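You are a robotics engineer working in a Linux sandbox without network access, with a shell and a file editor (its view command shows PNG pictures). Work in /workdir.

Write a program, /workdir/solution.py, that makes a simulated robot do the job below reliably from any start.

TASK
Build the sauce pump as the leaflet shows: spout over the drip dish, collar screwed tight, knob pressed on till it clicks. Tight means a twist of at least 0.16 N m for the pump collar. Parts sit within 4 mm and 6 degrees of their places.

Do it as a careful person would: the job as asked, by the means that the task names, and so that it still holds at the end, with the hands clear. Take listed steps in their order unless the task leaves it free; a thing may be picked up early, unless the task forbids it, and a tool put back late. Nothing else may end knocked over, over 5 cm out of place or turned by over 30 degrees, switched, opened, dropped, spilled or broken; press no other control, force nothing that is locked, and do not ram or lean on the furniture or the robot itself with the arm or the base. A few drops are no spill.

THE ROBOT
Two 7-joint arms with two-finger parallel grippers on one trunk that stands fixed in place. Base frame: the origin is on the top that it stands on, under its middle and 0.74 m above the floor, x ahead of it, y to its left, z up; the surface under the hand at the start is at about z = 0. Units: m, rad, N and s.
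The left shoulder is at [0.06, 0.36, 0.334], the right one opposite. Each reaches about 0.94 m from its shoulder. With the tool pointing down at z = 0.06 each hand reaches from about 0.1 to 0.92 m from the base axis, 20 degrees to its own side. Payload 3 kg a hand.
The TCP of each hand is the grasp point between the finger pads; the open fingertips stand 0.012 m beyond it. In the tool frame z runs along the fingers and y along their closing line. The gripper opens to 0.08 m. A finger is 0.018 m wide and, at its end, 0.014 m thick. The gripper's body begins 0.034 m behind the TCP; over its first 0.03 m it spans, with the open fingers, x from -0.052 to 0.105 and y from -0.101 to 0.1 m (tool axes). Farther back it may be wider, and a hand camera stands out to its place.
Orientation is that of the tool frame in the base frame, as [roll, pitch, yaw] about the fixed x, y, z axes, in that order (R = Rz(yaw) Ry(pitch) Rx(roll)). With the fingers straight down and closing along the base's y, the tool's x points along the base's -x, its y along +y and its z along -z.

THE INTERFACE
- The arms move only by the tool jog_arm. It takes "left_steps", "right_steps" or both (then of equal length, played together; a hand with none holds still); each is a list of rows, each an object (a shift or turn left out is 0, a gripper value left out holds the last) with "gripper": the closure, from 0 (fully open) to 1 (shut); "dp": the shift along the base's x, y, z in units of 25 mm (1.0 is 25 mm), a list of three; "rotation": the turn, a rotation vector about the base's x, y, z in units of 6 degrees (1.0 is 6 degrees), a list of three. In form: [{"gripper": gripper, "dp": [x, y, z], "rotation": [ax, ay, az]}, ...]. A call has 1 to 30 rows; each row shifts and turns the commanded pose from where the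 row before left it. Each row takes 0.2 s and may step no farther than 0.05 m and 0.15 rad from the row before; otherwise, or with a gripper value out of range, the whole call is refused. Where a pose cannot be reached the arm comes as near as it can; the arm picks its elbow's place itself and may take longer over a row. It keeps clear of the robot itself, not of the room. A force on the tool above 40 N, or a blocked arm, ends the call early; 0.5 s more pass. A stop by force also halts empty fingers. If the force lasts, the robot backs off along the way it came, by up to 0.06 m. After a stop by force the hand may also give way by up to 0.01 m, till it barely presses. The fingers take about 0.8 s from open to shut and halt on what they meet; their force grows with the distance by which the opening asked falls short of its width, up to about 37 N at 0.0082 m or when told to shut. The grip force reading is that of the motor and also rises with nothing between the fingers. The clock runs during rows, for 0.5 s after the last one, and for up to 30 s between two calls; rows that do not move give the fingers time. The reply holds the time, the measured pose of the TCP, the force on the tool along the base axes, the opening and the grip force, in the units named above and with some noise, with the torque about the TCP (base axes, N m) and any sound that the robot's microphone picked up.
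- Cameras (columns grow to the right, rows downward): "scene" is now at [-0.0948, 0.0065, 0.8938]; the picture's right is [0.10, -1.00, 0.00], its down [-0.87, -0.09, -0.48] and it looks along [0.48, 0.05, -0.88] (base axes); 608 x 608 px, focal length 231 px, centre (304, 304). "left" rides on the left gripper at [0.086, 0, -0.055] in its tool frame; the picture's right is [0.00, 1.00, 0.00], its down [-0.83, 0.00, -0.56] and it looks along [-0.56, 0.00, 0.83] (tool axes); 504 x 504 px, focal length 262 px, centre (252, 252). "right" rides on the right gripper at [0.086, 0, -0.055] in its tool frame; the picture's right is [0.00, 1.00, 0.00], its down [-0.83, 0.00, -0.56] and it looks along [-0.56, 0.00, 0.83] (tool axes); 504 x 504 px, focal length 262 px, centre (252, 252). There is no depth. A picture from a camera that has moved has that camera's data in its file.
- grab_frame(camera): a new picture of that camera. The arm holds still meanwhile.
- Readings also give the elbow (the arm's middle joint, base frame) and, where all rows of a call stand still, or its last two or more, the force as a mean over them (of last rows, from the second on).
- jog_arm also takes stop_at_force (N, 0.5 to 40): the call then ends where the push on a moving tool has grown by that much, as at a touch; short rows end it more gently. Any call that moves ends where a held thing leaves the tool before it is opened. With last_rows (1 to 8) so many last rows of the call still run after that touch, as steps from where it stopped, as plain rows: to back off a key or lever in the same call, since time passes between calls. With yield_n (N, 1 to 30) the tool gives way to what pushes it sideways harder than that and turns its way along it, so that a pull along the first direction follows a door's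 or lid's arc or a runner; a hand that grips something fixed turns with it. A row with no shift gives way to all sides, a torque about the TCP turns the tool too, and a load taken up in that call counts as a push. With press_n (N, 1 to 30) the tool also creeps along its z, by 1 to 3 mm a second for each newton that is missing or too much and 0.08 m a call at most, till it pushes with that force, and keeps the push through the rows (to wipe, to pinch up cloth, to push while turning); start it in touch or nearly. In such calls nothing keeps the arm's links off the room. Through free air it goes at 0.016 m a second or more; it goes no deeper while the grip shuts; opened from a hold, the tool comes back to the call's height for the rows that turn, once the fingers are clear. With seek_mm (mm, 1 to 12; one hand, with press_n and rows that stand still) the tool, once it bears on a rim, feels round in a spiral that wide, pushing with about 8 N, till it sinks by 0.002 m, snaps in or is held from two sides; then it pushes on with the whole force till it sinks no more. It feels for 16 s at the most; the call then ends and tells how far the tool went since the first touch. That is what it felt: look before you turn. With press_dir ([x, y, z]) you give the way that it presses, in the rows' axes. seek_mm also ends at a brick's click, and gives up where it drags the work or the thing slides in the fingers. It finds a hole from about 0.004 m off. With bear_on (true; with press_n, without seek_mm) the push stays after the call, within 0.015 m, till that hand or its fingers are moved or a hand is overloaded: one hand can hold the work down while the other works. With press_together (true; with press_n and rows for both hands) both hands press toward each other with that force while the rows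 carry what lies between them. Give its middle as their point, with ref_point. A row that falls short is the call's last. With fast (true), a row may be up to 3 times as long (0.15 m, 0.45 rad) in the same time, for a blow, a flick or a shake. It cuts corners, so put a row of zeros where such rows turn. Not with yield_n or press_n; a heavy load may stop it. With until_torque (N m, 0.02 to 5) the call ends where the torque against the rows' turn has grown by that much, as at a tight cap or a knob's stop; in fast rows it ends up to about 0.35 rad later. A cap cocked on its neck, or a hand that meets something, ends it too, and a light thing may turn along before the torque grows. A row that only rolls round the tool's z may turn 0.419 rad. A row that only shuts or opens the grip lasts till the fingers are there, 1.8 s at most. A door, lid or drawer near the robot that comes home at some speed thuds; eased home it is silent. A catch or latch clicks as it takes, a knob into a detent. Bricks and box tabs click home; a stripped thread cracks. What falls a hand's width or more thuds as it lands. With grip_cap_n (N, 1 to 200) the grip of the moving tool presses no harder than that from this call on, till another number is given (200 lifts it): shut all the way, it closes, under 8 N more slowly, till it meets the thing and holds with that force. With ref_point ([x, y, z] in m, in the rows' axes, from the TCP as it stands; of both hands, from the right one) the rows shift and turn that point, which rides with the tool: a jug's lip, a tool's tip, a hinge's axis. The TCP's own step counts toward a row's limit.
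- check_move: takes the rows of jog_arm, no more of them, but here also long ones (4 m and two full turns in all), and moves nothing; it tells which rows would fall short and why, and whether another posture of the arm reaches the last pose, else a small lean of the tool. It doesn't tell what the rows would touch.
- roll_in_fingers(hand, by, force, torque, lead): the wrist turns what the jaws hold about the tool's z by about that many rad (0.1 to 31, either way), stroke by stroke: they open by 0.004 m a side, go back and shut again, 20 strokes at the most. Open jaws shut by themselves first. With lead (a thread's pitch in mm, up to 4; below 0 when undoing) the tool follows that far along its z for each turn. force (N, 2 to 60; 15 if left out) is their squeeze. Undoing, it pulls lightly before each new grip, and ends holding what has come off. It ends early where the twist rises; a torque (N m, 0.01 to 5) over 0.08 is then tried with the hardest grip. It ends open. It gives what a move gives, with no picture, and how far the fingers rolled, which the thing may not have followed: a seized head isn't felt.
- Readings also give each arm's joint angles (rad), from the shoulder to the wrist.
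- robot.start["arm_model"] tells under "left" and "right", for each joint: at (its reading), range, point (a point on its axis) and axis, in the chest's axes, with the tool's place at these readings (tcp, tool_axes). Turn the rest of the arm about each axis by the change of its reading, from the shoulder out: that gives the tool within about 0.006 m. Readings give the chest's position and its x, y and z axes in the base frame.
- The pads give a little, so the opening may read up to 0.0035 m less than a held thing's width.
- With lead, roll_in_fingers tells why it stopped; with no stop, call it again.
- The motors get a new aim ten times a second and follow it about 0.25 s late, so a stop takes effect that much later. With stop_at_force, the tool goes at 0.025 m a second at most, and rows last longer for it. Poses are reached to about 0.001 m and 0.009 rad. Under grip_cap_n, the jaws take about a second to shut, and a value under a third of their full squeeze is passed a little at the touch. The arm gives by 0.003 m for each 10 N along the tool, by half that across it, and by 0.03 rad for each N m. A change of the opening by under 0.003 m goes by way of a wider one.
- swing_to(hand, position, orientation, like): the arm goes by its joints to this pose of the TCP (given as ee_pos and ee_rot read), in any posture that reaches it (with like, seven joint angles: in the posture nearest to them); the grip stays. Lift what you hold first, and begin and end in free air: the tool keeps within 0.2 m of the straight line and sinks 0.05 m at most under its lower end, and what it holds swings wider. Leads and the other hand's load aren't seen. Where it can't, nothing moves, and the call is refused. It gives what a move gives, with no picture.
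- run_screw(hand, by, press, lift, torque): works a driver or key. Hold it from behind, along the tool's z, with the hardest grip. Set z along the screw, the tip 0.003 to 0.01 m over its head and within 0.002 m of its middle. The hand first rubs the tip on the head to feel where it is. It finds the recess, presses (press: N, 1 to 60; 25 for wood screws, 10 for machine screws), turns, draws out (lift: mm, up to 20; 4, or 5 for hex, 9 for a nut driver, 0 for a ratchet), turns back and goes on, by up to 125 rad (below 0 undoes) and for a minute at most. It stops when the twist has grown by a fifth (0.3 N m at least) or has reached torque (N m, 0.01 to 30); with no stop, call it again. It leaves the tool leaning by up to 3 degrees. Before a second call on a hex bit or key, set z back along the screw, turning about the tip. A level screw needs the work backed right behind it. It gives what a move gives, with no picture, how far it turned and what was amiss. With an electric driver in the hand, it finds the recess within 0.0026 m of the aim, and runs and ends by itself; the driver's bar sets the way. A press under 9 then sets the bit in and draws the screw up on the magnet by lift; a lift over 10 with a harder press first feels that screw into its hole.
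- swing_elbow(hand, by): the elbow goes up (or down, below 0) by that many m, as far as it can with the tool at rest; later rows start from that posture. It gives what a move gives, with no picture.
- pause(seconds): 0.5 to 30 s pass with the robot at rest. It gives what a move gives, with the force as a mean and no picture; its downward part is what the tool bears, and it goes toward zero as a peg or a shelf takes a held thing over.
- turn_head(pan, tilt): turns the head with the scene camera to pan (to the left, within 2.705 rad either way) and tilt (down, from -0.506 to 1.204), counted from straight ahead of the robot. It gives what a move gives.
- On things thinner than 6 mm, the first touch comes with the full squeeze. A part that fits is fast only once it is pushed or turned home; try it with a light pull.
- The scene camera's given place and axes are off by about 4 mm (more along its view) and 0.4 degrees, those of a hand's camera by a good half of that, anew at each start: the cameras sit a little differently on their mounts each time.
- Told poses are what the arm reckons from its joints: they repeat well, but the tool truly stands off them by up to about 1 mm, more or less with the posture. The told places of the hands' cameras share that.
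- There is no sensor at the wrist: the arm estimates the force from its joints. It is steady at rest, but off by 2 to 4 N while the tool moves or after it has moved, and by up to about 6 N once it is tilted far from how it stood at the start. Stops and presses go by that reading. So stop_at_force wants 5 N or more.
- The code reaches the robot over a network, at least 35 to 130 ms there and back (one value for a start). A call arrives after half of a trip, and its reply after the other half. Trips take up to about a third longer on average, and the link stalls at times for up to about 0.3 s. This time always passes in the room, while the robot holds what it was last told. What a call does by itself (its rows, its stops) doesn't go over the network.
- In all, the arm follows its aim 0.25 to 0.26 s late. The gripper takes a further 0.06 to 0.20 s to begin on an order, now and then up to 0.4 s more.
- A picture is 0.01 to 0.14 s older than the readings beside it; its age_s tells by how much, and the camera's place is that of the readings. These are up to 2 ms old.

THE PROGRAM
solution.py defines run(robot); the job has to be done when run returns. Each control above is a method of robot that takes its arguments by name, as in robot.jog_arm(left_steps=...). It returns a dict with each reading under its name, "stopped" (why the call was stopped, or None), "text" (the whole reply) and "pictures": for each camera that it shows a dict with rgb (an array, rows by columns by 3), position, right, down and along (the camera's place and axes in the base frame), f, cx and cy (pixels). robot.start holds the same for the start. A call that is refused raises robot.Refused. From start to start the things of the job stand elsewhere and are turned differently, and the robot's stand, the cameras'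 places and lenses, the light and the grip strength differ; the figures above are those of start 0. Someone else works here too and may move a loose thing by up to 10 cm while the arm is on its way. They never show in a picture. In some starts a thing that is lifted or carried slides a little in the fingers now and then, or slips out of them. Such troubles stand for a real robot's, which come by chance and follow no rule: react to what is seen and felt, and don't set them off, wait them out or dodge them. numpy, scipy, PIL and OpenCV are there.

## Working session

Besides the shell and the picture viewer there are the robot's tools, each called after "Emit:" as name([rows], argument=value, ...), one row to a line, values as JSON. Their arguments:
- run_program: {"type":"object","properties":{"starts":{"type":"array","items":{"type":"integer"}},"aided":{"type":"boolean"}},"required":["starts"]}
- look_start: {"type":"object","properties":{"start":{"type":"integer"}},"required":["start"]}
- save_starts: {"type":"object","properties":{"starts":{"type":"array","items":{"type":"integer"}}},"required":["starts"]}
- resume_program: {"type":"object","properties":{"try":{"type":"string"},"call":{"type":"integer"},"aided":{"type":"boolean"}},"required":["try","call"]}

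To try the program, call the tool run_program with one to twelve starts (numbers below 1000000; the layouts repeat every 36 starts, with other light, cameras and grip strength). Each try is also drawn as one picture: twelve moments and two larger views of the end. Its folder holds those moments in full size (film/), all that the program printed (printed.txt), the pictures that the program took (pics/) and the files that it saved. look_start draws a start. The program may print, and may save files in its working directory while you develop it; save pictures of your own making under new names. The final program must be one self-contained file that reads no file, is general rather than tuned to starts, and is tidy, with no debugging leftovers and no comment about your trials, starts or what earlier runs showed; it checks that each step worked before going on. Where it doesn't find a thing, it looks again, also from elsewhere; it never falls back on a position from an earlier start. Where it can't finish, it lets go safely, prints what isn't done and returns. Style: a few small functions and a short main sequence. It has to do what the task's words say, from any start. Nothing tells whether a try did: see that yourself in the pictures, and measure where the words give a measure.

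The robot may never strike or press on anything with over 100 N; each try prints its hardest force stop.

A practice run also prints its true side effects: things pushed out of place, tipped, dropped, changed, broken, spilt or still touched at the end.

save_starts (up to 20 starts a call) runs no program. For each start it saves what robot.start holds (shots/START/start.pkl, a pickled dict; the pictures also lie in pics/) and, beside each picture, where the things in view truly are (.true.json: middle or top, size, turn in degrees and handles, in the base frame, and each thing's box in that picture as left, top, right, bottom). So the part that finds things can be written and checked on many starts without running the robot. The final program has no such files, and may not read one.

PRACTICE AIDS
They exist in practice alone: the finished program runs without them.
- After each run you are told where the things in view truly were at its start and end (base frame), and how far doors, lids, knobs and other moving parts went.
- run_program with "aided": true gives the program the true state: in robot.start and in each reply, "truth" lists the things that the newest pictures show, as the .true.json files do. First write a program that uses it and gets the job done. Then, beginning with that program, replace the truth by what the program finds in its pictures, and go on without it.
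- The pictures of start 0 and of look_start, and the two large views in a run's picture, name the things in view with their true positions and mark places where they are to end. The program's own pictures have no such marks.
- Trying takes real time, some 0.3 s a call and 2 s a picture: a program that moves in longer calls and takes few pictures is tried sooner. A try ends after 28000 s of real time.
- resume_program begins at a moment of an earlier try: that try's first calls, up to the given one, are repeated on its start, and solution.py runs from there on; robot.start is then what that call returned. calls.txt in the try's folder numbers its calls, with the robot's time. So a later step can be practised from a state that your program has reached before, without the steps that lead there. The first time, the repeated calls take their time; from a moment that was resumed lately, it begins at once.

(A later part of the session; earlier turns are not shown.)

```bash
cd /workdir && cat src/geo.py src/shape.py src/things.py
```

```text
from collections import Counter, namedtuple
from copy import copy
from functools import lru_cache
from itertools import accumulate

import cv2
import numpy as np
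from numpy.linalg import inv, norm
from scipy.sparse.csgraph import dijkstra
from scipy.spatial import ConvexHull, cKDTree
from scipy.spatial.transform import Rotation

X, Y, Z = np.eye(3)
RANDOM = np.random.default_rng(0)


class Trouble(Exception):
    """A step did not go as it should."""


# ---------------------------------------------------------------- poses

def unit(v):
    return v / (norm(v, axis=-1, keepdims=True) + 1e-12)


def shift(at):
    """4x4 pose, or a stack of them, that only shifts."""
    T = np.tile(np.eye(4), np.shape(at)[:-1] + (1, 1))
    T[..., :3, 3] = at
    return T


def turn(vector):
    """4x4 pose, or a stack of them, that only turns by a rotation vector."""
    T = shift(0 * np.asarray(vector))
    T[..., :3, :3] = Rotation.from_rotvec(np.reshape(vector, (-1, 3))).as_matrix().reshape(T.shape[:-2] + (3, 3))
    return T


def spin(axis, degrees):
    return turn(np.radians(degrees)[..., None] * axis)


def frame(at, axes):
    """Pose from an origin and three nearly square axes."""
    return shift(at) @ turn(Rotation.from_matrix(np.transpose(axes)).as_rotvec())


def carry(T, points):
    """Rows of points moved by one pose, or by each of a stack of poses."""
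    return points @ np.swapaxes(T[..., :3, :3], -1, -2) + T[..., None, :3, 3]


def spot(T, point):
    """One point moved by a pose, or by each of a stack of poses."""
    return T[..., :3, :3] @ point + T[..., :3, 3]


def gap(A, B):
    """Shift and rotation vector, in base axes, that lead from pose A to pose B."""
    R = B[..., :3, :3] @ np.swapaxes(A[..., :3, :3], -1, -2)
    vector = Rotation.from_matrix(R.reshape(-1, 3, 3)).as_rotvec().reshape(R.shape[:-1])
    return np.concatenate([B[..., :3, 3] - A[..., :3, 3], vector], -1)


def heading(T):
    """Turn of a pose's x axis about the upright, in degrees."""
    return np.degrees(np.arctan2(T[1, 0], T[0, 0]))


def nudged(T, step, about=0 * X):
    """Pose T after a shift and a turn in base axes, the turn about one of its own points."""
    hub = spot(T, about)
    return shift(hub + step[..., :3]) @ turn(step[..., 3:]) @ shift(-hub) @ T


DOWN = spin(Y, 180)


# ---------------------------------------------------------------- shapes

def ring(r, z, x=0, y=0, n=28):
    a = np.arange(n) * 2 * np.pi / n
    return np.stack([x + r * np.cos(a), y + r * np.sin(a), np.full(n, z)], 1)


def rect(a, b, z, x=0, y=0):
    return np.array([[x + a, y + b, z], [x - a, y + b, z], [x - a, y - b, z], [x + a, y - b, z]], float)


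def drum(r, z0, z1, x=0, y=0):
    return np.vstack([ring(r, z0, x, y), ring(r, z1, x, y)])


def block(a, b, z0, z1, x=0, y=0):
    return np.vstack([rect(a, b, z0, x, y), rect(a, b, z1, x, y)])


def pipe(r, *joints):
    """Straight round pieces from joint to joint, each joint given as x and z."""
    joints = np.insert(np.array(joints, float), 1, 0, axis=1)
    return [carry(shift(a) @ turn(Y * np.arctan2(way[0], way[2])), drum(r, 0, norm(way))[::2])
            for a, way in zip(joints, np.diff(joints, axis=0))]


def edge_samples(a, b, face, other, sharp, pitch):
    """Rows of point, direction, both face normals, sharpness and length along one edge."""
    length = norm(b - a)
    n = int(length / pitch) + 1
    return [[*(a + (b - a) * (i + .5) / n), *((b - a) / length), *face, *other, sharp, length / n] for i in range(n)]


def hull_edges(hull, pitch):
    rows = []
    for f, k in np.argwhere(hull.neighbors > np.arange(len(hull.neighbors))[:, None]):
        face, other = hull.equations[[f, hull.neighbors[f, k]], :3]
        if face @ other < .9999:
            rows += edge_samples(*hull.points[np.delete(hull.simplices[f], k)], face, other, face @ other < .75, pitch)
    return rows


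def hull_planes(hull):
    return np.unique(hull.equations.round(6), axis=0)


class Shape:
    """A thing's form in mm. The eye meets its convex solids, pipes and loops; the arm meets its bulk."""

    def __init__(self, solids=(), pipes=(), loops=(), bulk=None, pitch=6):
        solids, pipes = ([ConvexHull(piece / 1000) for piece in group] for group in (solids, pipes))
        bulk = [ConvexHull(piece / 1000) for piece in bulk] if bulk else solids + pipes
        pitch /= 1000
        self.opaque, self.planes = [hull_planes(h) for h in solids], [hull_planes(h) for h in bulk]
        self.pieces, self.corners = [h.points for h in {*solids, *pipes, *bulk}], np.vstack([h.points for h in bulk])
        self.half = np.ptp(self.corners, axis=0) / 2
        self.middle = self.corners.min(0) + self.half
        self.radius = norm(self.corners - self.middle, axis=1).max()
        skin = np.vstack([self.corners] + [np.array(hull_edges(h, pitch))[:, :3] for h in bulk])
        self.skin = skin[np.unique(skin // pitch, axis=0, return_index=True)[1]]
        rows = [row for h in solids for row in hull_edges(h, pitch)]
        rows += [row for h in pipes for row in hull_edges(h, pitch) if not row[12]]
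        for points, face in loops:
            for a, b in zip(points / 1000, np.roll(points, 1, 0) / 1000):
                rows += edge_samples(a, b, face, face, True, pitch)
        self.edges = np.array(rows)

    def distance(self, points, enough=.03):
        """Lower bound of each point's distance from the bulk; negative inside."""
        out = (np.abs(points - self.middle) - self.half).max(-1)
        near = points[out < enough]
        out[out < enough] = np.min([(near @ p[:, :3].T + p[:, 3]).max(-1) for p in self.planes], 0)
        return out

    def room(self, poses, other, T):
        """Distance from this shape, at each of the poses, to another shape at pose T."""
        poses = inv(T) @ poses
        out = other.distance(spot(poses, self.middle), self.radius + .03) - self.radius
        near = poses[out < .03]
        out[out < .03] = np.minimum(other.distance(carry(near, self.skin)).min(-1),
                                    self.distance(carry(inv(near), other.skin)).min(-1))
        return out

    def lowest(self, T):
        return (T[..., 2, :3] @ self.corners.T).min(-1) + T[..., 2, 3]

    def hides(self, points, eye):
        """Which points have a solid between them and the eye."""
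        hidden = np.zeros(len(points), bool)
        for p in self.opaque:
            near, far = points @ p[:, :3].T + p[:, 3] + .0004, p[:, :3] @ eye + p[:, 3] + .0004
            cut = near / (near - far + 1e-12)
            enter = np.where(near > 0, np.where(far < 0, cut, 2), 0).max(1)
            leave = np.where((near <= 0) & (far > 0), cut, 1).min(1)
            hidden |= enter < leave
        return hidden

    def outline(self, eye):
        """Visible edge points seen from the eye, with each edge's direction and length."""
        e = self.edges
        ray = unit(eye - e[:, :3])
        front, back = (ray * e[:, 6:9]).sum(1) >= 0, (ray * e[:, 9:12]).sum(1) >= 0
        keep = np.flatnonzero(np.where(e[:, 12] > 0, front | back, front != back))
        keep = keep[~self.hides(e[keep, :3], eye)]
        e, ray = e[keep], ray[keep]
        along = np.where(e[:, 12:13] > 0, e[:, 3:6], unit(np.cross(ray, e[:, 6:9] + e[:, 9:12])))
        return e[:, :3], along, e[:, 13] * norm(np.cross(e[:, 3:6], ray), axis=1)


@lru_cache(None)
def gripper(opening, seen=False):
    """The hand in its tool frame with the fingers that many mm apart, or as much of it as its camera sees."""
    w = opening / 2
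    fingers = [piece * [1, side, 1] for side in (1, -1) for piece in (
        block(9, 7, -7, 12, 0, w + 7), np.vstack([rect(9.5, 5, -4, 0, w + 9), block(10.5, 8, -35, -22, 0, w + 19)]))]
    if seen:
        return Shape([piece * [1.12, 1, 1] + Z for piece in fingers] + [block(24, 103, -112, -33)], pitch=99)
    camera = np.vstack([block(5, 8, -97, -87, 30), block(19, 16, -82, -47, 95)])
    return Shape(fingers + [block(21, 103, -112, -34), block(12, 17, -81, -43, -40), camera,
                            block(57, 92, -158, -112, -12), drum(46, -200, -112)[::2]], pitch=8)


TRUNK = Shape([drum(50, 0, 60), block(85, 28, 50, 112, -5), np.vstack([ring(20, 110), ring(50, 900, -40)])[::2]]
              + [piece for y in (360, -360) for piece in (
                  drum(60, 0, 280, 60, y), np.vstack([ring(72, 0, 60, y), rect(85, 97, 0, -10, y), ring(60, 140, 60, y),
                                                      rect(70, 55, 140, -10, y)]))], pitch=25)


# ---------------------------------------------------------------- the things of the job

def both(piece, axis):
    return [piece, piece * (1 - 2 * axis)]


SHAPES = {
    "leaflet": Shape([np.array([[x, y, z] for y in (-210, 210) for x, z in ((-94, 0), (-91, 0), (41, 265), (44, 265))])],
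                     bulk=[np.vstack([rect(97, 211, 0), rect(30, 211, 267, 67)])], pitch=20),
    "board": Shape([block(99.8, 104.7, 0, 6.5)], bulk=[block(100, 105, 0, 8)], pitch=10),
    "cup": Shape([drum(24, 8, 46.5)], loops=[(ring(17.7, 46.5), Z)], bulk=[drum(24, 8, 48)]),
    "peg": Shape([drum(7.4, 8, 27.5)], pitch=4),
    "press": Shape([block(49.2, 119, 0, 17.5), *both(drum(5, 17.5, 102, 0, 100)[::2], Y)],
                   bulk=[block(50, 120, 0, 24), *both(drum(7, 20, 102, 0, 100)[::2], Y)], pitch=10),
    "stand": Shape([block(98.3, 68.4, 0, 13, 29), block(63.2, 32.3, 13, 98.1)],
                   loops=[(rect(61.5, 30.5, 98.1), Z), (ring(28, 17, 97.5), Z)],
                   bulk=[block(100, 70, 0, 18, 29), block(64, 33, 13, 100)], pitch=8),
    "jar": Shape([np.vstack([rect(56.9, 26.4, 0), rect(59.8, 28.9, 114.8)])], loops=[(rect(57, 26, 114.8), Z)],
                 bulk=[*both(np.vstack([rect(57, 1.5, 0, 0, 25), rect(60, 1.5, 115, 0, 27.5)]), Y),
                       *both(np.vstack([rect(1.5, 26.5, 0, 55.5), rect(1.5, 29, 115, 58.5)]), X)], pitch=7),
    "body": Shape([drum(16.7, 0, 139.5), block(61.9, 29, 103, 106)],
                  pipe(4.8, (52, 106), (52, 122), (58, 128), (92, 128), (98, 122), (98, 110)), [(ring(14.4, 139.5), Z)]),
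    "ball": Shape([np.vstack([ring(8 * np.cos(a), 8 + 8 * np.sin(a), n=16) for a in np.linspace(-1.4, 1.4, 9)])]),
    "spring": Shape([drum(12.8, 0, 75)], pitch=4),
    "plunger": Shape([drum(14.2, 0, 14.5), drum(5.6, 14.5, 91), drum(3.5, 91, 103.5)], pitch=4),
    "collar": Shape([drum(23.1, 0, 17.5)], loops=[(ring(6.9, 17.5), Z), (ring(18, 0), -Z)]),
    "knob": Shape([drum(11, 0, 13), np.vstack([ring(11, 13), drum(19, 15.4, 24.2), ring(10, 28.4), ring(3, 29)])],
                  loops=[(ring(5, 0), -Z)]),
}
SHAPES["second board"] = SHAPES["board"]
SHAPES["unseen"] = Shape([block(350, 700, 0, 150, 400), np.vstack([rect(160, 450, 0, 540), rect(110, 450, 275, 590)])], pitch=50)
WIRE = np.array([(11.8 * np.cos(2 * np.pi * t), 11.8 * np.sin(2 * np.pi * t), np.interp(t, [0, 1, 11, 12], [1.2, 3.6, 71.4, 73.8]))
                 for t in np.linspace(0, 12, 241)]) / 1000  # the middle line of the spring's wire
PARTS = ("jar", "body", "ball", "spring", "plunger", "collar", "knob")
FIXTURES = ("leaflet", "board", "second board", "press", "stand")
BENEATH = ("board", "second board", "cup", "peg")
ALL, HALF, ONE = np.arange(0, 360, 8), np.arange(0, 180, 8), np.zeros(1)
LOOKS = {  # colour, a point of that colour in mm, least score, and the ways it rests: tilt about its x, turns on the table
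    "leaflet": ("plain", (-60, 0, 66), .4, [(0, np.arange(-36, 37, 4))]),
    "board": ("blue", (0, 0, 8), .3, [(0, HALF)]),
    "second board": ("blue", (0, 0, 8), .3, [(0, HALF)]),
    "press": ("green", (0, 0, 15), .3, [(0, HALF)]),
    "stand": ("plain", (0, 0, 70), .4, [(0, ALL)]),
    "jar": ("plain", (0, 0, 60), .36, [(0, HALF), (91, ALL)]),
    "body": ("plain", (0, 0, 100), .33, [(0, ALL), (83, ALL), (-83, ALL)]),
    "cup": ("blue", (0, 22, 46), .4, [(0, ONE)]),
    "knob": ("green", (0, 0, 18), .3, [(0, ONE), (180, ONE), (62, ALL[::3]), (90, ALL[::3])]),
    "collar": ("plain", (0, 0, 9), .36, [(0, ONE), (180, ONE), (90, ALL[::2])]),
    "plunger": ("plain", (0, 0, 8), .26, [(0, ONE), (96, ALL), (25, ALL[::3]), (55, ALL[::2])]),
    "spring": ("striped", (0, 0, 37), .17, [(0, ONE), (90, HALF), (25, ALL[::3]), (55, ALL[::2])]),
    "ball": ("plain", (0, 0, 8), .09, [(0, ONE)]),
    "peg": ("blue", (0, 0, 27), .42, [(0, ONE)]),
}
```

```bash
cd /workdir && cat src/see.py src/find.py
```

```text
# ---------------------------------------------------------------- seeing

LENS = shift([.0857, 0, -.0546]) @ spin(Y, -34) @ spin(Z, 90)


def blur(image, sigma):
    return cv2.GaussianBlur(image, (0, 0), sigma)


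def morph(image, operation, size):
    return cv2.morphologyEx(np.float32(image), operation, cv2.getStructuringElement(cv2.MORPH_ELLIPSE, (size, size)))


def sample(image, uv):
    """Image values at rows of pixel places; zero outside the picture."""
    out = cv2.remap(image, uv.reshape(-1, uv.shape[-2], 2).astype(np.float32) - .5, None, cv2.INTER_LINEAR)
    return out.reshape(uv.shape[:-1] + image.shape[2:])


def edge_map(rgb):
    """Strength and direction of the edges, the direction as a doubled angle."""
    tone = blur(np.log(rgb.astype(np.float32) + 25), .6)
    gx, gy = (cv2.Scharr(tone, -1, *d) / 32 for d in ((1, 0), (0, 1)))
    field = np.dstack([(gy * gy - gx * gx).sum(2), -2 * (gx * gy).sum(2)])
    energy = (gx * gx + gy * gy).sum(2)
    return field / (.5 * energy + blur(energy, 2) + .0015)[..., None]


def colour_mask(rgb, colour):
    """Pixels that are striped, blue, green or plain (steel, white, black); print on orange cloth doesn't count."""
    r, g, b = np.moveaxis(blur(rgb.astype(np.float32), .7) + 12, 2, 0)
    blue, green = (b > 1.2 * r) & (b > 1.05 * g), (g > 1.2 * r) & (g > 1.15 * b)
    wood = (r > 1.45 * b) & (r < 1.6 * g)
    warmth, redness = (np.median(np.append(ratio[wood], usual)) for ratio, usual in ((r / b, 2), (r / g, 1.3)))
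    cloth = morph(morph(r > 1.25 * redness * g, cv2.MORPH_OPEN, 5), cv2.MORPH_CLOSE, 25) > 0
    if colour == "striped":
        stripes = morph(g, cv2.MORPH_CLOSE, 7) > 1.15 * morph(g, cv2.MORPH_OPEN, 7) + 1
        return morph(morph(stripes & ~cloth, cv2.MORPH_CLOSE, 7), cv2.MORPH_OPEN, 9)
    mask = {"blue": blue, "green": green, "plain": ~(blue | green | cloth | (r > .74 * warmth * b))}[colour]
    return morph(morph(mask, cv2.MORPH_OPEN, 3), cv2.MORPH_CLOSE, 9)


def agreement(edges, way):
    """How well sampled edges agree with these directions, from -1 to 1."""
    u, v = way[..., 0], way[..., 1]
    return (edges[..., 0] * (u * u - v * v) + 2 * edges[..., 1] * u * v) / (u * u + v * v + 1e-9)


class View:
    """One picture of a hand's camera, with the hand that is in front of it."""

    def __init__(self, picture, arm):
        self.arm, self.rgb, self.edges = arm, picture["rgb"], edge_map(picture["rgb"])
        self.told = frame(picture["position"], [picture[k] for k in ("right", "down", "along")])
        self.f, self.centre = picture["f"], np.array([picture["cx"], picture["cy"]])
        self.tool = self.told @ inv(LENS)
        self.screens = [(gripper(round(1000 * arm.opening), seen=True), self.tool)]

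    @lru_cache(40)
    def stencil(self, colour):
        """The same view, showing only what has this colour."""
        view = copy(self)
        view.rgb = np.dstack([blur(np.float32(200) * colour_mask(self.rgb, colour), 1.2)] * 3)
        view.edges = edge_map(view.rgb + 200)
        return view

    @property
    def T(self):
        return self.told @ self.arm.mount

    def project(self, local):
        return self.centre + self.f * local[..., :2] / np.maximum(local[..., 2:], 1e-3)

    def pixels(self, points):
        return self.project(carry(inv(self.T), points))

    def shows(self, points, others=()):
        """Which points lie in the picture and are not behind the hand or the other things."""
        seen = (np.abs(self.pixels(points) - self.centre) < self.centre - 4).all(-1)
        for shape, T in [*self.screens, *others]:
            own = carry(inv(T), np.vstack([points, self.T[:3, 3]]))
            own, eye = own[:-1], own[-1]
            way = eye - own
            reach = np.clip(((shape.middle - own) * way).sum(1) / (way * way).sum(1), 0, 1)
            near = seen & (norm(own + reach[:, None] * way - shape.middle, axis=1) < shape.radius)
            if near.any():
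                seen[near] = ~shape.hides(own[near], eye)
        return seen

    def outline(self, shape, T, others, steps):
        """Visible edge points of a shape, their normals and lengths in pixels, and the agreement across them."""
        points, along, length = shape.outline(spot(inv(T), self.T[:3, 3]))
        seen = self.shows(carry(T, points), others)
        if not seen.any():
            return np.zeros((0, 3)), np.zeros((0, 2)), np.zeros(0), np.zeros((0, len(steps)))
        points, ahead = carry(T, points[seen]), carry(T, points[seen] + 1e-4 * along[seen])
        uv = self.pixels(points)
        way = unit(self.pixels(ahead) - uv)
        normal = way[:, ::-1] * [1, -1]
        profile = agreement(sample(self.edges, uv[:, None] + steps[:, None] * normal[:, None]), way[:, None])
        return points, normal, length[seen] * self.f / norm(points - self.T[:3, 3], axis=1), profile

    def offsets(self, shape, T, others, reach):
        """Per edge point: pixels to the nearest fitting edge, a weight, and the effect of moving the point."""
        steps = np.arange(-2 * reach - 1, 2 * reach + 1.1, .5)
        points, normal, length, profile = self.outline(shape, T, others, steps)
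        lower, mid, upper = profile[:, :-2], profile[:, 1:-1], profile[:, 2:]
        merit = mid * (mid >= np.maximum(lower, upper)) * np.exp(-.5 * (steps[1:-1] / reach) ** 2)
        pick = np.arange(len(points)), merit.argmax(1)
        bend = np.maximum(2 * mid[pick] - lower[pick] - upper[pick], 1e-6)
        offset = steps[1:-1][pick[1]] + np.clip(.25 * (upper[pick] - lower[pick]) / bend, -.5, .5)
        p = carry(inv(self.T), points)
        slope = np.column_stack([normal, -(normal * p[:, :2]).sum(1) / p[:, 2]]) * self.f / p[:, 2:]
        return points, offset, np.maximum(merit[pick], 0) * np.minimum(length, 8) / 8, slope @ self.T[:3, :3].T


def lever(points, slope, hub):
    """Effect on each edge point of shifts, and of turns about a hub."""
    return np.hstack([slope, np.cross(points - hub, slope)])


def fit(shape, T, views, others, slack, first_reach, axes=np.eye(4), hub=None, start=None):
    """Pull a shape's outline onto the pictures' edges; slack is how far pose T may be off along the axes."""
    hub, P, A = shape.middle if hub is None else hub, T if start is None else start, np.kron(np.eye(2), axes[:3, :3])
    stiff = A @ np.diag(1 / np.square(slack)) @ A.T
    for reach in np.geomspace(first_reach, 1, 8):
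        H, g = stiff.copy(), stiff @ gap(P @ shift(hub), T @ shift(hub))
        for view in views:
            points, offset, weight, slope = view.offsets(shape, P, others, reach)
            J = lever(points, slope, spot(P, hub))
            H, g = H + (J.T * weight) @ J, g + (J.T * weight) @ offset
        P = nudged(P, np.linalg.solve(H, g), hub)
    return P


def matched(shape, T, views, others):
    """How many pixels of the visible outline lie on fitting edges, and how many there are."""
    outlines = [view.outline(shape, T, others, np.array([-.6, 0, .6]))[2:] for view in views]
    return sum(profile.max(1) @ length for length, profile in outlines), sum(length.sum() for length, _ in outlines)


def support(shape, T, views, others):
    """Mean agreement of the pictures' edges with the visible outline."""
    good, size = matched(shape, T, views, others)
    return good / (size + 30)


# ---------------------------------------------------------------- finding

FLAT, LOOSE = (.02, .02, .0003, .002, .002, .2), (.01, .01, .003, .1, .1, .3)
SIGHTS = unit(np.array([ring(np.sqrt(1 - z * z), z, n=233)[89 * i % 233] for i, z in enumerate(np.linspace(-1, 1, 233))]))


def covered(view, items, margin=0):
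    """Mask of the pixels that these shapes cover, grown by a margin."""
    mask = np.zeros(view.rgb.shape[:2], np.uint8)
    for shape, T in items:
        for piece in shape.pieces:
            local = carry(inv(view.T) @ T, piece)
            if (local[:, 2] > .005).sum() > 2:
                cv2.fillConvexPoly(mask, cv2.convexHull(view.project(local[local[:, 2] > .005]).astype(np.int32)), 1)
    return cv2.dilate(mask, np.ones((2 * margin + 1,) * 2)) > 0


def unexplained(view, name, things):
    """Mask of the pixels that show neither the robot nor another thing that is known."""
    known = [(SHAPES[n], T) for n, T in things.items() if n != name and (name in FIXTURES or n not in BENEATH)]
    return ~covered(view, [*view.screens, (TRUNK, np.eye(4)), *known], 1)


@lru_cache(None)
def sketches(shape):
    """For each line of sight, some points of the outline and then a point just beside each along its edge."""
    found = []
    for sight in SIGHTS:
        points, along, length = shape.outline(shape.middle + .35 * sight)
        pick = np.searchsorted(np.cumsum(length), np.linspace(.01, .99, 44) * length.sum())
        found.append(np.vstack([points[pick], points[pick] + .002 * along[pick]]))
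    return np.array(found, np.float32)


def rough_scores(shape, poses, views, fields):
    """For each pose, how well its outline agrees with the spread edges in all views that show it."""
    total, seen = np.zeros((2, len(poses)))
    for view, field in zip(views, fields):
        inside = np.flatnonzero((np.abs(view.pixels(spot(poses, shape.middle)) / view.centre - 1) < 1 + shape.radius).all(1))
        for part in (inside[i:i + 2000] for i in range(0, len(inside), 2000)):
            local = (inv(view.T) @ poses[part]).astype(np.float32)
            sight = (spot(local, shape.middle)[:, None] @ local[:, :3, :3])[:, 0] @ -SIGHTS.T
            uv = view.project(carry(local, sketches(shape)[sight.argmax(1)]))
            found = sample(field, uv[:, :44])
            total[part] += agreement(found, uv[:, 44:] - uv[:, :44]).mean(1)
            seen[part] += found[..., 2].mean(1)
    return total / (seen + .8)


def spread_edges(views, mask, step):
    """Mean edge field of some versions of one view, spread by about a step, with the mask as third layer."""
    fields = [blur(view.edges * mask[..., None], 430 * step) for view in views]
    return np.dstack([np.mean([f / (norm(f, axis=2, keepdims=True) + .0012 / step) for f in fields], 0), mask])


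def floor_height(things, places):
    """Height of the table or board under each place."""
    places = places * [1, 1, 0] + .004 * Z
    on = [SHAPES[n].distance(carry(inv(T), places)) < 0 for n, T in things.items() if "board" in n]
    return .008 * np.any([np.zeros(len(places), bool)] + on, 0)


def resting_poses(name, stencils, masks, things, step):
    """Poses all over the table, in the ways it rests, at which most views show the thing's colour."""
    shape, (_, core, _, attitudes) = SHAPES[name], LOOKS[name]
    table = np.mgrid[-.06:.7:step, -.66:.7:step, 0:1].T
    if name not in FIXTURES:
        table[..., 2] = floor_height(things, table.reshape(-1, 3)).reshape(table.shape[:-1])
    poses, apart = [], [cv2.distanceTransform(np.uint8(s.rgb[..., 0] < 100), cv2.DIST_L2, 3) for s in stencils]
    for tilt, turns in attitudes:
        attitude = spin(X, tilt) @ shift(-np.divide(core, 1000))
        places, votes = table - Z * shape.lowest(attitude), 0
        for view, mask, distance in zip(stencils, masks, apart):
            uv = view.pixels(places)
            votes += (sample(mask, uv) > .9) * np.where(sample(distance, uv) < 1 + 160 * shape.radius, 1, -1)
        poses.append((shift(places[votes > 0])[:, None] @ spin(Z, turns) @ attitude).reshape(-1, 4, 4))
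    return np.concatenate(poses)


def guesses(name, views, things, step):
    """The likeliest few poses of a thing, at first resting flat and then shaken about."""
    shape, stencils = SHAPES[name], [view.stencil(LOOKS[name][0]) for view in views]
    masks = [np.float32(unexplained(view, name, things)) for view in views]
    fields = [spread_edges(pair, m, step) for *pair, m in zip(stencils, telling(name, views), masks)]
    poses = resting_poses(name, stencils, masks, things, step)
    score, marks, best = rough_scores(shape, poses, views, fields), carry(poses, shape.middle + np.diag(shape.half)), []
    while len(best) < 14 and (score > .05).any():
        best.append(score.argmax())
        score[norm(marks - marks[best[-1]], axis=2).max(1) < 3 * step] = 0
    poses, free = poses[best], name in PARTS
    for size in (1, 1, .6, .4, .3) if best else ():
        steps = RANDOM.normal(0, size, (80, len(poses), 6)) * [step, step, .003 * free, .12 * free, .12 * free, .08]
        tried = np.concatenate([poses[None], nudged(poses, steps, shape.middle)])
        score = rough_scores(shape, tried.reshape(-1, 4, 4), views, fields).reshape(tried.shape[:2])
        score -= 20 * np.maximum(np.abs(shape.lowest(tried) - .004) - .005, 0) * free
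        poses = tried[score.argmax(0), range(len(poses))][np.argsort(-score.max(0))]
    return poses[:6]


def contrast(name, T, stencils, things):
    """How much of the thing's colour there is inside its outline, and how little just outside."""
    inside, outside = [[100]], [[0] * 20]
    for view in stencils:
        free, (own, rim, halo) = unexplained(view, name, things), (covered(view, [(SHAPES[name], T)], m) for m in (0, 2, 8))
        inside.append(view.rgb[own & free, 0])
        outside.append(view.rgb[halo & ~rim & free, 0])
    return (np.concatenate(inside).mean() / 200) ** .5 * (1 - np.concatenate(outside).mean() / 250) ** (2 * (name in PARTS))


def telling(name, views):
    """The versions of the views whose edges tell most about the thing."""
    return [view.stencil(LOOKS[name][0]) for view in views] if name == "spring" else views


def placed(things, *but):
    return [(SHAPES[name], T) for name, T in things.items() if name not in but]


def rating(name, T, views, things):
    """How well a thing at pose T explains the pictures' edges and colours."""
    views = [view for view in views if view.shows(carry(T, SHAPES[name].corners)).any()]
    edges = support(SHAPES[name], T, telling(name, views), placed(things, name))
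    return edges * contrast(name, T, [view.stencil(LOOKS[name][0]) for view in views], things)


def rested(name, T, things):
    """The pose set down on the table or a board, if it is close to that."""
    shape = SHAPES[name]
    if name not in PARTS or name == "ball":
        T = shift(spot(T, shape.middle)) @ spin(Z, heading(T)) @ shift(-shape.middle)
    corners = carry(T, shape.corners)
    air = (corners[:, 2] - floor_height(things, corners)).min() if name in PARTS else T[2, 3]
    return shift(-Z * air) @ T if abs(air) < .005 else T


def search(name, views, things):
    """Poses at which the thing may be, the likeliest first."""
    shape, step, found = SHAPES[name], np.clip(SHAPES[name].radius / 13, .004, .016), []
    for T in guesses(name, views, things, step):
        near = [view for view in views if view.shows(carry(T, shape.corners)).any()]
        T = fit(shape, T, telling(name, near), placed(things, name), LOOSE if name in PARTS else FLAT, 2 + 300 * step)
        score = rating(name, T, near, things)
        buried = name in PARTS and any(shape.room(T[None], *thing) < -.005 for thing in placed(things, name, *BENEATH))
        if score > LOOKS[name][2] and not buried:
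            found.append((score * len(near) ** (.5 * (name == "ball")), rested(name, T, things)))
    return [T for _, T in sorted(found, key=lambda f: -f[0])]


def wire_scores(poses, view, edges):
    """For each pose of the spring, how well the edges run along its wire, and not beside it."""
    local = carry(np.float32(inv(view.T) @ poses), np.float32(WIRE))
    uv = view.project(local)
    way = np.gradient(uv, axis=1)
    across, length = unit(way)[..., ::-1] * [1, -1] * view.f * .0012 / local[..., 2:], norm(way, axis=-1)
    found = sum(k * sample(edges, uv + s * across) for s, k in ((-1.8, -.3), (-.9, .4), (0, .2), (.9, .4), (1.8, -.3)))
    return (agreement(found, way) * length).sum(1) / length.sum(1)


def trace_spring(view, posed, steps):
    """Shake steps from the spring's supposed pose, and its turn about itself, until its wire fits the picture best."""
    edges = blur(view.edges, .7)
    merit = lambda s: wire_scores(posed(s[:, :6]) @ spin(Z, 90 * s[:, 6]), view, edges) - .002 * (s[:, :6] ** 2).sum(1)
    steps = np.column_stack([steps, RANDOM.uniform(0, 4, len(steps))])
    steps = steps[np.argsort(-merit(steps))[:50]]
    for size in np.geomspace(.3, .04, 16):
        tried = steps + RANDOM.normal(0, size, (40, *steps.shape)) * np.linspace(0, 1.5, 40)[:, None, None]
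        score = merit(tried.reshape(-1, 7)).reshape(40, -1)
        steps = tried[score.argmax(0), range(len(steps))][np.argsort(-score.max(0))[:3 + len(steps) * 3 // 4]]
    return posed(steps[0, :6])


def unspun(name, P, T):
    """Pose P of a round thing, turned about itself to be most like pose T."""
    R = inv(P) @ T
    if name == "ball":
        return shift(spot(P, SHAPES[name].middle) - spot(T, SHAPES[name].middle)) @ T
    return P @ turn(Z * np.arctan2(R[1, 0] - R[0, 1], R[0, 0] + R[1, 1])) if name in PARTS[2:] else P


def refit(name, T, views, things, tight, loose, axes=np.eye(4), hub=None):
    """Fit a thing that should be at pose T; a pose farther off is taken only where it fits clearly better."""
    shape, others = SHAPES[name], placed(things, name)
    hub = shape.middle if hub is None else hub
    posed = lambda steps: nudged(T, steps * loose @ np.kron(np.eye(2), axes[:3, :3]).T, hub)
    steps = RANDOM.normal(0, 1, (4000, 6)) * RANDOM.uniform(.2, 2, (4000, 1))
    if name == "spring":
        return unspun(name, trace_spring(views[-1], posed, steps), T)
    fields = [spread_edges([view], np.float32(~covered(view, view.screens, 1)), .006) for view in views]
    starts = posed(steps[np.argsort(-rough_scores(shape, posed(steps), views, fields))[:6]])
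    fits = [fit(shape, T, views, others, tight, 5, axes, hub)]
    fits += [fit(shape, T, views, others, loose, 5, axes, hub, P) for P in (T, *starts)]
    good, size = np.array([matched(shape, P, views, others) for P in fits]).T
    return unspun(name, fits[np.argmax(good - .3 * size + (.04 * size + 15) * (np.arange(len(fits)) == 0))], T)


def calibrate(arms, views, things):
    """Fit the cameras' mounts together with the places of the big flat things."""
    names = [name for name in FIXTURES if name in things]
    for reach in (3, 2, 2, 1.5, 1, 1):
        H = np.diag(np.r_[np.tile([.002] * 3 + [.004] * 3, 2), np.tile([.05, .05, .0002, .001, .001, .5], len(names))] ** -2.)
        g = H[:, :12] @ np.concatenate([gap(arm.mount, np.eye(4)) for arm in arms])
        for k, name in enumerate(names):
            for view in views:
                points, offset, weight, slope = view.offsets(SHAPES[name], things[name], placed(things, name), reach)
                J = np.zeros((len(points), len(H) // 6, 6))
                J[:, arms.index(view.arm)] = -lever(points, slope, view.T[:3, 3]) @ np.kron(np.eye(2), view.T[:3, :3])
                J[:, 2 + k] = lever(points, slope, things[name][:3, 3])
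                J = J.reshape(len(points), len(H))
                H, g = H + (J.T * weight) @ J, g + (J.T * weight) @ offset
        steps = np.linalg.solve(H, g).reshape(-1, 6)
        for arm, step in zip(arms, steps):
            arm.mount = nudged(arm.mount, step)
        for name, step in zip(names, steps[2:]):
            things[name] = nudged(things[name], step * [1, 1, 0, 0, 0, 1])
```

```bash
cd /workdir && cat src/arm.py src/bench.py
```

```text
# ---------------------------------------------------------------- arms

REST = np.array([0, -.3, 0, 2.2, 0, 1.2, 0])
SWEEP = np.array([.6, .6, .5, .5, .3, .35, .2])
BOUNDS = np.array([[-.35, -.66, 0], [.66, .72, 1.2]])


class Arm:
    """One arm: its kinematics, its rough form as balls, and its present state."""

    def __init__(self, hand, start):
        model, chest = start["arm_model"][hand], np.array(start["chest position"])
        self.hand, self.zero, self.load, self.mount = hand, np.array(model["at"]), None, np.eye(4)
        self.bias = np.zeros(6)
        self.low, self.high = np.array(model["range"]).T
        self.axes, self.points = unit(np.array(model["axis"])), np.array(model["point"]) + chest
        self.tool = frame(model["tcp"] + chest, model["tool_axes"])
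        self.twists = np.zeros((7, 4, 4))
        self.twists[:, :3, :3] = np.cross(np.eye(3), self.axes[:, None])
        self.twists[:, :3, 3] = np.cross(self.points, self.axes)
        (shoulder, _, upper, elbow, wrist, _, flange), axes = self.points, self.axes
        fore = axes[4] * ((elbow - wrist) @ axes[4])
        balls = [(0, shoulder + s * axes[1], .075) for s in (-.06, .06)]
        balls += [(2, shoulder + s * (upper - shoulder), .07) for s in (.35, .6, .85)]
        balls += [(3, elbow + s * axes[3], .068) for s in (-.05, .05)]
        balls += [(4, wrist + s * fore, .062) for s in (.8, .6, .4)]
        balls += [(4, wrist + a * fore + s * axes[5], r) for a, r in ((.22, .055), (0, .062)) for s in (-.065, .065)]
        balls += [(5, flange - s * self.tool[:3, 2], .055) for s in (.09, .14)]
        self.ball_links, self.ball_points, self.radii = map(np.array, zip(*balls))
        self.note(start)

    def note(self, reply):
        read = lambda key: np.array(reply[f"{self.hand}_{key}"])
        self.q, self.opening = read("joint angles"), float(read("grip_width"))
        self.told = shift(read("ee_pos")) @ turn(Rotation.from_euler("xyz", read("ee_rot")).as_rotvec())

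    @property
    def T(self):
        """The tool's pose, made to agree with the place of its camera."""
        return nudged(self.told, self.bias)

    def shape(self):
        return gripper(2 * round(500 * self.opening))

    def links(self, q):
        a = (q - self.zero)[..., None, None]
        steps = np.eye(4) + np.sin(a) * self.twists + (1 - np.cos(a)) * (self.twists @ self.twists)
        return np.stack(list(accumulate(np.moveaxis(steps, -3, 0), np.matmul)), -3)

    def form(self, q):
        """Tool poses and ball centres in these postures."""
        links = self.links(q)
        own = links[..., self.ball_links, :3, :]
        return links[..., -1, :, :] @ self.tool, (own[..., :3] * self.ball_points[:, None]).sum(-1) + own[..., 3]

    def strain(self, q):
        """How awkward postures are, joint by joint."""
        limits = np.exp((self.low - q) / .2) + np.exp((q - self.high) / .2)
        return 2 * limits + np.array([.1, .05, .1, 0, .1, .03, .02]) * (q - REST) ** 2

    def solve(self, goals, q, easing=0, rounds=8):
        """Postures that reach the goals, found from postures q, and which of them do reach."""
        for i in range(easing + rounds):
            links = self.links(q)
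            tool = links[:, -1] @ self.tool
            axes = (links[..., :3, :3] * self.axes[:, None]).sum(-1)
            points = (links[..., :3, :3] * self.points[:, None]).sum(-1) + links[..., :3, 3]
            J = np.concatenate([np.cross(axes, tool[:, None, :3, 3] - points), .3 * axes], -1)
            miss = gap(tool, goals) * [1, 1, 1, .3, .3, .3]
            ease = np.clip((self.strain(q - .01) - self.strain(q + .01)) * 8, -.3, .3) * (i < easing)
            left = miss - (J * ease[..., None]).sum(1)
            step = ease + (J @ np.linalg.solve(J.transpose(0, 2, 1) @ J + 2e-4 * np.eye(6), left[..., None]))[..., 0]
            q = np.clip(q + step / np.maximum(1, 2 * np.abs(step).max(1, keepdims=True)), self.low + .05, self.high - .05)
        return q, norm(miss, axis=1) < 5e-4


def tool_room(hand, load, tools, obstacles):
    """Free room round a hand, and the load in it, at each tool pose."""
    room = np.full(tools.shape[:-2], np.inf)
    for shape, poses in [(hand, tools)] + ([(SHAPES[load.name], tools @ load.pose)] if load else []):
        room = np.min([room, shape.lowest(poses)] + [shape.room(poses, *thing) for thing in obstacles], 0)
    return room


def arm_room(arm, q, hand, load, other, other_q, obstacles):
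    """Free room round the arm, and between its hand and the robot, in each posture."""
    tools, centres = arm.form(q)
    other_tool, other_centres = other.form(other_q)
    rooms = [np.minimum(centres - BOUNDS[0], BOUNDS[1] - centres).min(-1) - arm.radii]
    rooms += [shape.distance(carry(inv(T), centres), .12) - arm.radii
              for shape, T in [*obstacles, (other.shape(), other_tool)]]
    rooms += [TRUNK.distance(centres[..., 5:, :], .12) - arm.radii[5:] - .005]
    rooms += [(norm(centres[..., None, :] - other_centres, axis=-1) - other.radii).min(-1) - arm.radii - .015]
    rooms += [(norm(centres[..., -6:, None, :] - centres[..., None, :3, :], axis=-1) - arm.radii[:3]).min(-1) - .06]
    near = np.concatenate([centres[..., :7, :], np.broadcast_to(other_centres, centres.shape)], -2)
    for shape, poses in [(hand, tools)] + ([(SHAPES[load.name], tools @ load.pose)] if load else []):
        corners = carry(poses, shape.corners)[..., :2]
        rooms += [np.minimum(corners - BOUNDS[0, :2], BOUNDS[1, :2] - corners).min(-1)]
        rooms += [shape.distance(carry(inv(poses), near), .12) - np.r_[arm.radii[:7], other.radii + .015]]
        rooms += [shape.room(poses, other.shape(), other_tool)[..., None] - .02]
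        rooms += [shape.room(poses, TRUNK, np.eye(4))[..., None]]
    return np.concatenate(rooms, -1).min(-1)


# ---------------------------------------------------------------- moving

PARK = np.array([0, -.6, 0, 1.9, 0, 1.6, 0])
SEEDS = REST + np.array([[0, 0, 0, 0, 0, 0, -1.8], [0, 0, 0, 0, 0, 0, .8], [-1.2, -.5, 1.2, .4, 0, 0, -1],
                         [1.2, -.5, -1.2, .4, 0, 0, -1], [-.6, .6, .3, .3, 1.6, 0, 0], [.6, .6, -.3, .3, -1.6, 0, 0]])


class Bench:
    """The robot, and what it knows of the things on the table."""

    def __init__(self, robot):
        self.robot, self.things, self.built, self.empty, self.heard, self.mishaps = robot, {}, [], [], "", 0
        self.arms = [Arm(hand, robot.start) for hand in ("left", "right")]

    def call(self, control, **arguments):
        reply = getattr(self.robot, control)(**arguments)
        for arm in self.arms:
            arm.note(reply)
        self.heard += "".join(line for line in reply["text"].splitlines() if line.startswith("heard"))
        return reply

    def look(self, arm):
        view = View(self.robot.grab_frame(camera=arm.hand)["pictures"][arm.hand], arm)
        arm.bias = gap(arm.told, view.tool)
        return view

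    def other(self, arm):
        return self.arms[arm is self.arms[0]]

    def obstacles(self, *but):
        return placed(self.things, *but)

    def room(self, arm, q):
        """Free room round the arm as it is now, in each of these postures."""
        hand, obstacles, other = arm.shape(), self.obstacles(), self.other(arm)
        return np.minimum(tool_room(hand, arm.load, arm.form(q)[0], obstacles),
                          arm_room(arm, q, hand, arm.load, other, other.q, obstacles))

    def postures(self, arm, paths, load=None):
        """For each path of tool poses: the easiest free postures along it, and their cost."""
        seeds = np.tile(SEEDS, (len(paths), 1))
        paths = np.repeat(paths, len(SEEDS), 0)
        way = paths[:, 0, :2, 3] - .2 * paths[:, 0, :2, 2] - arm.points[0, :2]
        seeds[:, 0] += np.arctan2(way[:, 1], way[:, 0]) * arm.axes[0, 2]
        q, ok = arm.solve(paths[:, 0], seeds, easing=22)
        track, cost = np.repeat(q[:, None], paths.shape[1], 1), np.full(len(q), np.inf)
        for i in range(1, paths.shape[1]):
            track[ok, i], reached = arm.solve(paths[ok, i], track[ok, i - 1])
            ok[ok] = reached & (np.abs(track[ok, i] - track[ok, i - 1]).max(1) < .7)
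        room = arm_room(arm, track[ok], gripper(60), load, self.other(arm), PARK, self.obstacles()).min(1)
        cost[ok] = np.where(room > .003, arm.strain(track[ok]).sum(2).max(1) + .01 / (room + .002), np.inf)
        best = cost.reshape(-1, len(SEEDS)).argmin(1) + np.arange(0, len(q), len(SEEDS))
        return track[best], cost[best]

    def open_way(self, arm, a, b):
        """Is the way between two postures free, and one that swing_to takes as it is?"""
        length = norm((b - a) * SWEEP)
        s = np.linspace(0, 1, 3 + int(length / .012))
        q = a + s[:, None] * (b - a)
        for part in (np.r_[0:len(s) - 1:5, -1], slice(None)):
            room = self.room(arm, q[part])
            need = np.minimum(room[0] + .05 * length * s[part], room[-1] + .05 * length * (1 - s[part]))
            if (room < np.minimum(.022, need) - .002).any():
                return False
        return True

    def waypoints(self, arm, ends, spread):
        """Free postures round the two ends of a move, and between them and the parked one."""
        q = np.repeat(ends, 70, 0)
        steps = RANDOM.normal([.4, 0, .8, 0, 0, 0], [.5, .5, .4, 1, 1, 2], (140, 6)) * RANDOM.uniform(.02, .25, (140, 1))
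        near, _ = arm.solve(nudged(arm.form(q)[0], steps), q + RANDOM.normal(0, spread / 3, q.shape), rounds=10)
        far = RANDOM.dirichlet([.6] * 3, 70) @ np.vstack([ends, PARK]) + RANDOM.normal(0, spread, (70, 7))
        nodes = np.clip(np.vstack([near, far, PARK]), arm.low + .1, arm.high - .1)
        return nodes[self.room(arm, nodes) > .012]

    def route(self, arm, goal):
        """Postures that lead round everything from the present one to the goal."""
        ends = np.array([arm.q, goal])
        if self.open_way(arm, *ends):
            return ends
        for spread in (.2, .4, .7, 1):
            nodes = np.vstack([ends, self.waypoints(arm, ends, spread)])
            cost = .08 + norm((nodes[:, None] - nodes) * SWEEP, axis=2) ** 2
            free = lru_cache(None)(lambda a, b: self.open_way(arm, nodes[a], nodes[b]))
            for _ in range(250):
                far, before = dijkstra(cost, indices=1, return_predecessors=True)
                way = [0]
                while way[-1] > 1 or len(way) == 1:
                    way.append(before[way[-1]])
                if way[-1] < 0:
                    break
                shut = next((pair for pair in zip(way, way[1:]) if not free(*pair)), None)
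                if not shut:
                    short = [0]
                    while short[-1] != 1:
                        short.append(next(k for k in way[::-1] if free(short[-1], k)))
                    return nodes[short]
                cost[shut] = cost[shut[::-1]] = 0
        raise Trouble(f"no free way for the {arm.hand} arm")

    def swing(self, arm, a, b):
        """Go from posture a to posture b, in halves where the tool would stray from the straight line."""
        path = arm.form(np.linspace(a, b, 9))[0]
        at = path[:, :3, 3]
        if norm(at - np.linspace(at[0], at[-1], 9), axis=1).max() > .13 or at[:, 2].min() < at[[0, -1], 2].min() - .03:
            self.swing(arm, a, (a + b) / 2)
            return self.swing(arm, (a + b) / 2, b)
        T = path[-1]
        try:
            reply = self.call("swing_to", hand=arm.hand, position=T[:3, 3].tolist(), like=b.tolist(),
                              orientation=Rotation.from_matrix(T[:3, :3]).as_euler("xyz").tolist())
        except self.robot.Refused as refusal:
            raise Trouble(f"the {arm.hand} arm's move was refused: {refusal}")
        if reply["stopped"]:
            raise Trouble(f"the {arm.hand} arm was stopped: {reply['stopped']}")

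    def travel(self, arm, goal):
        if np.abs(goal - arm.q).max() > .025:
            way = self.route(arm, goal)
            for a, b in zip(way, way[1:]):
                self.swing(arm, a, b)

    def jog(self, arm, rows, **options):
        return self.call("jog_arm", **{arm.hand + "_steps": rows}, **options)

    def glide(self, arm, T, pace=.02, **options):
        """Move the tool straight to pose T; tells whether something stopped it."""
        step = gap(arm.T, T)
        n = min(30, 1 + int(max(norm(step[:3]) / pace, norm(step[3:]) / .1)))
        row = {"dp": (step[:3] / n / .025).tolist(), "rotation": (np.degrees(step[3:]) / n / 6).tolist()}
        return self.jog(arm, [row] * n, **options)["stopped"]

    def grip(self, arm, opening):
        if abs(min(opening, .08) - arm.opening) > .0015 or not opening:
            self.jog(arm, [{"gripper": float(np.clip(1 - opening / .08, 0, 1))}])
```

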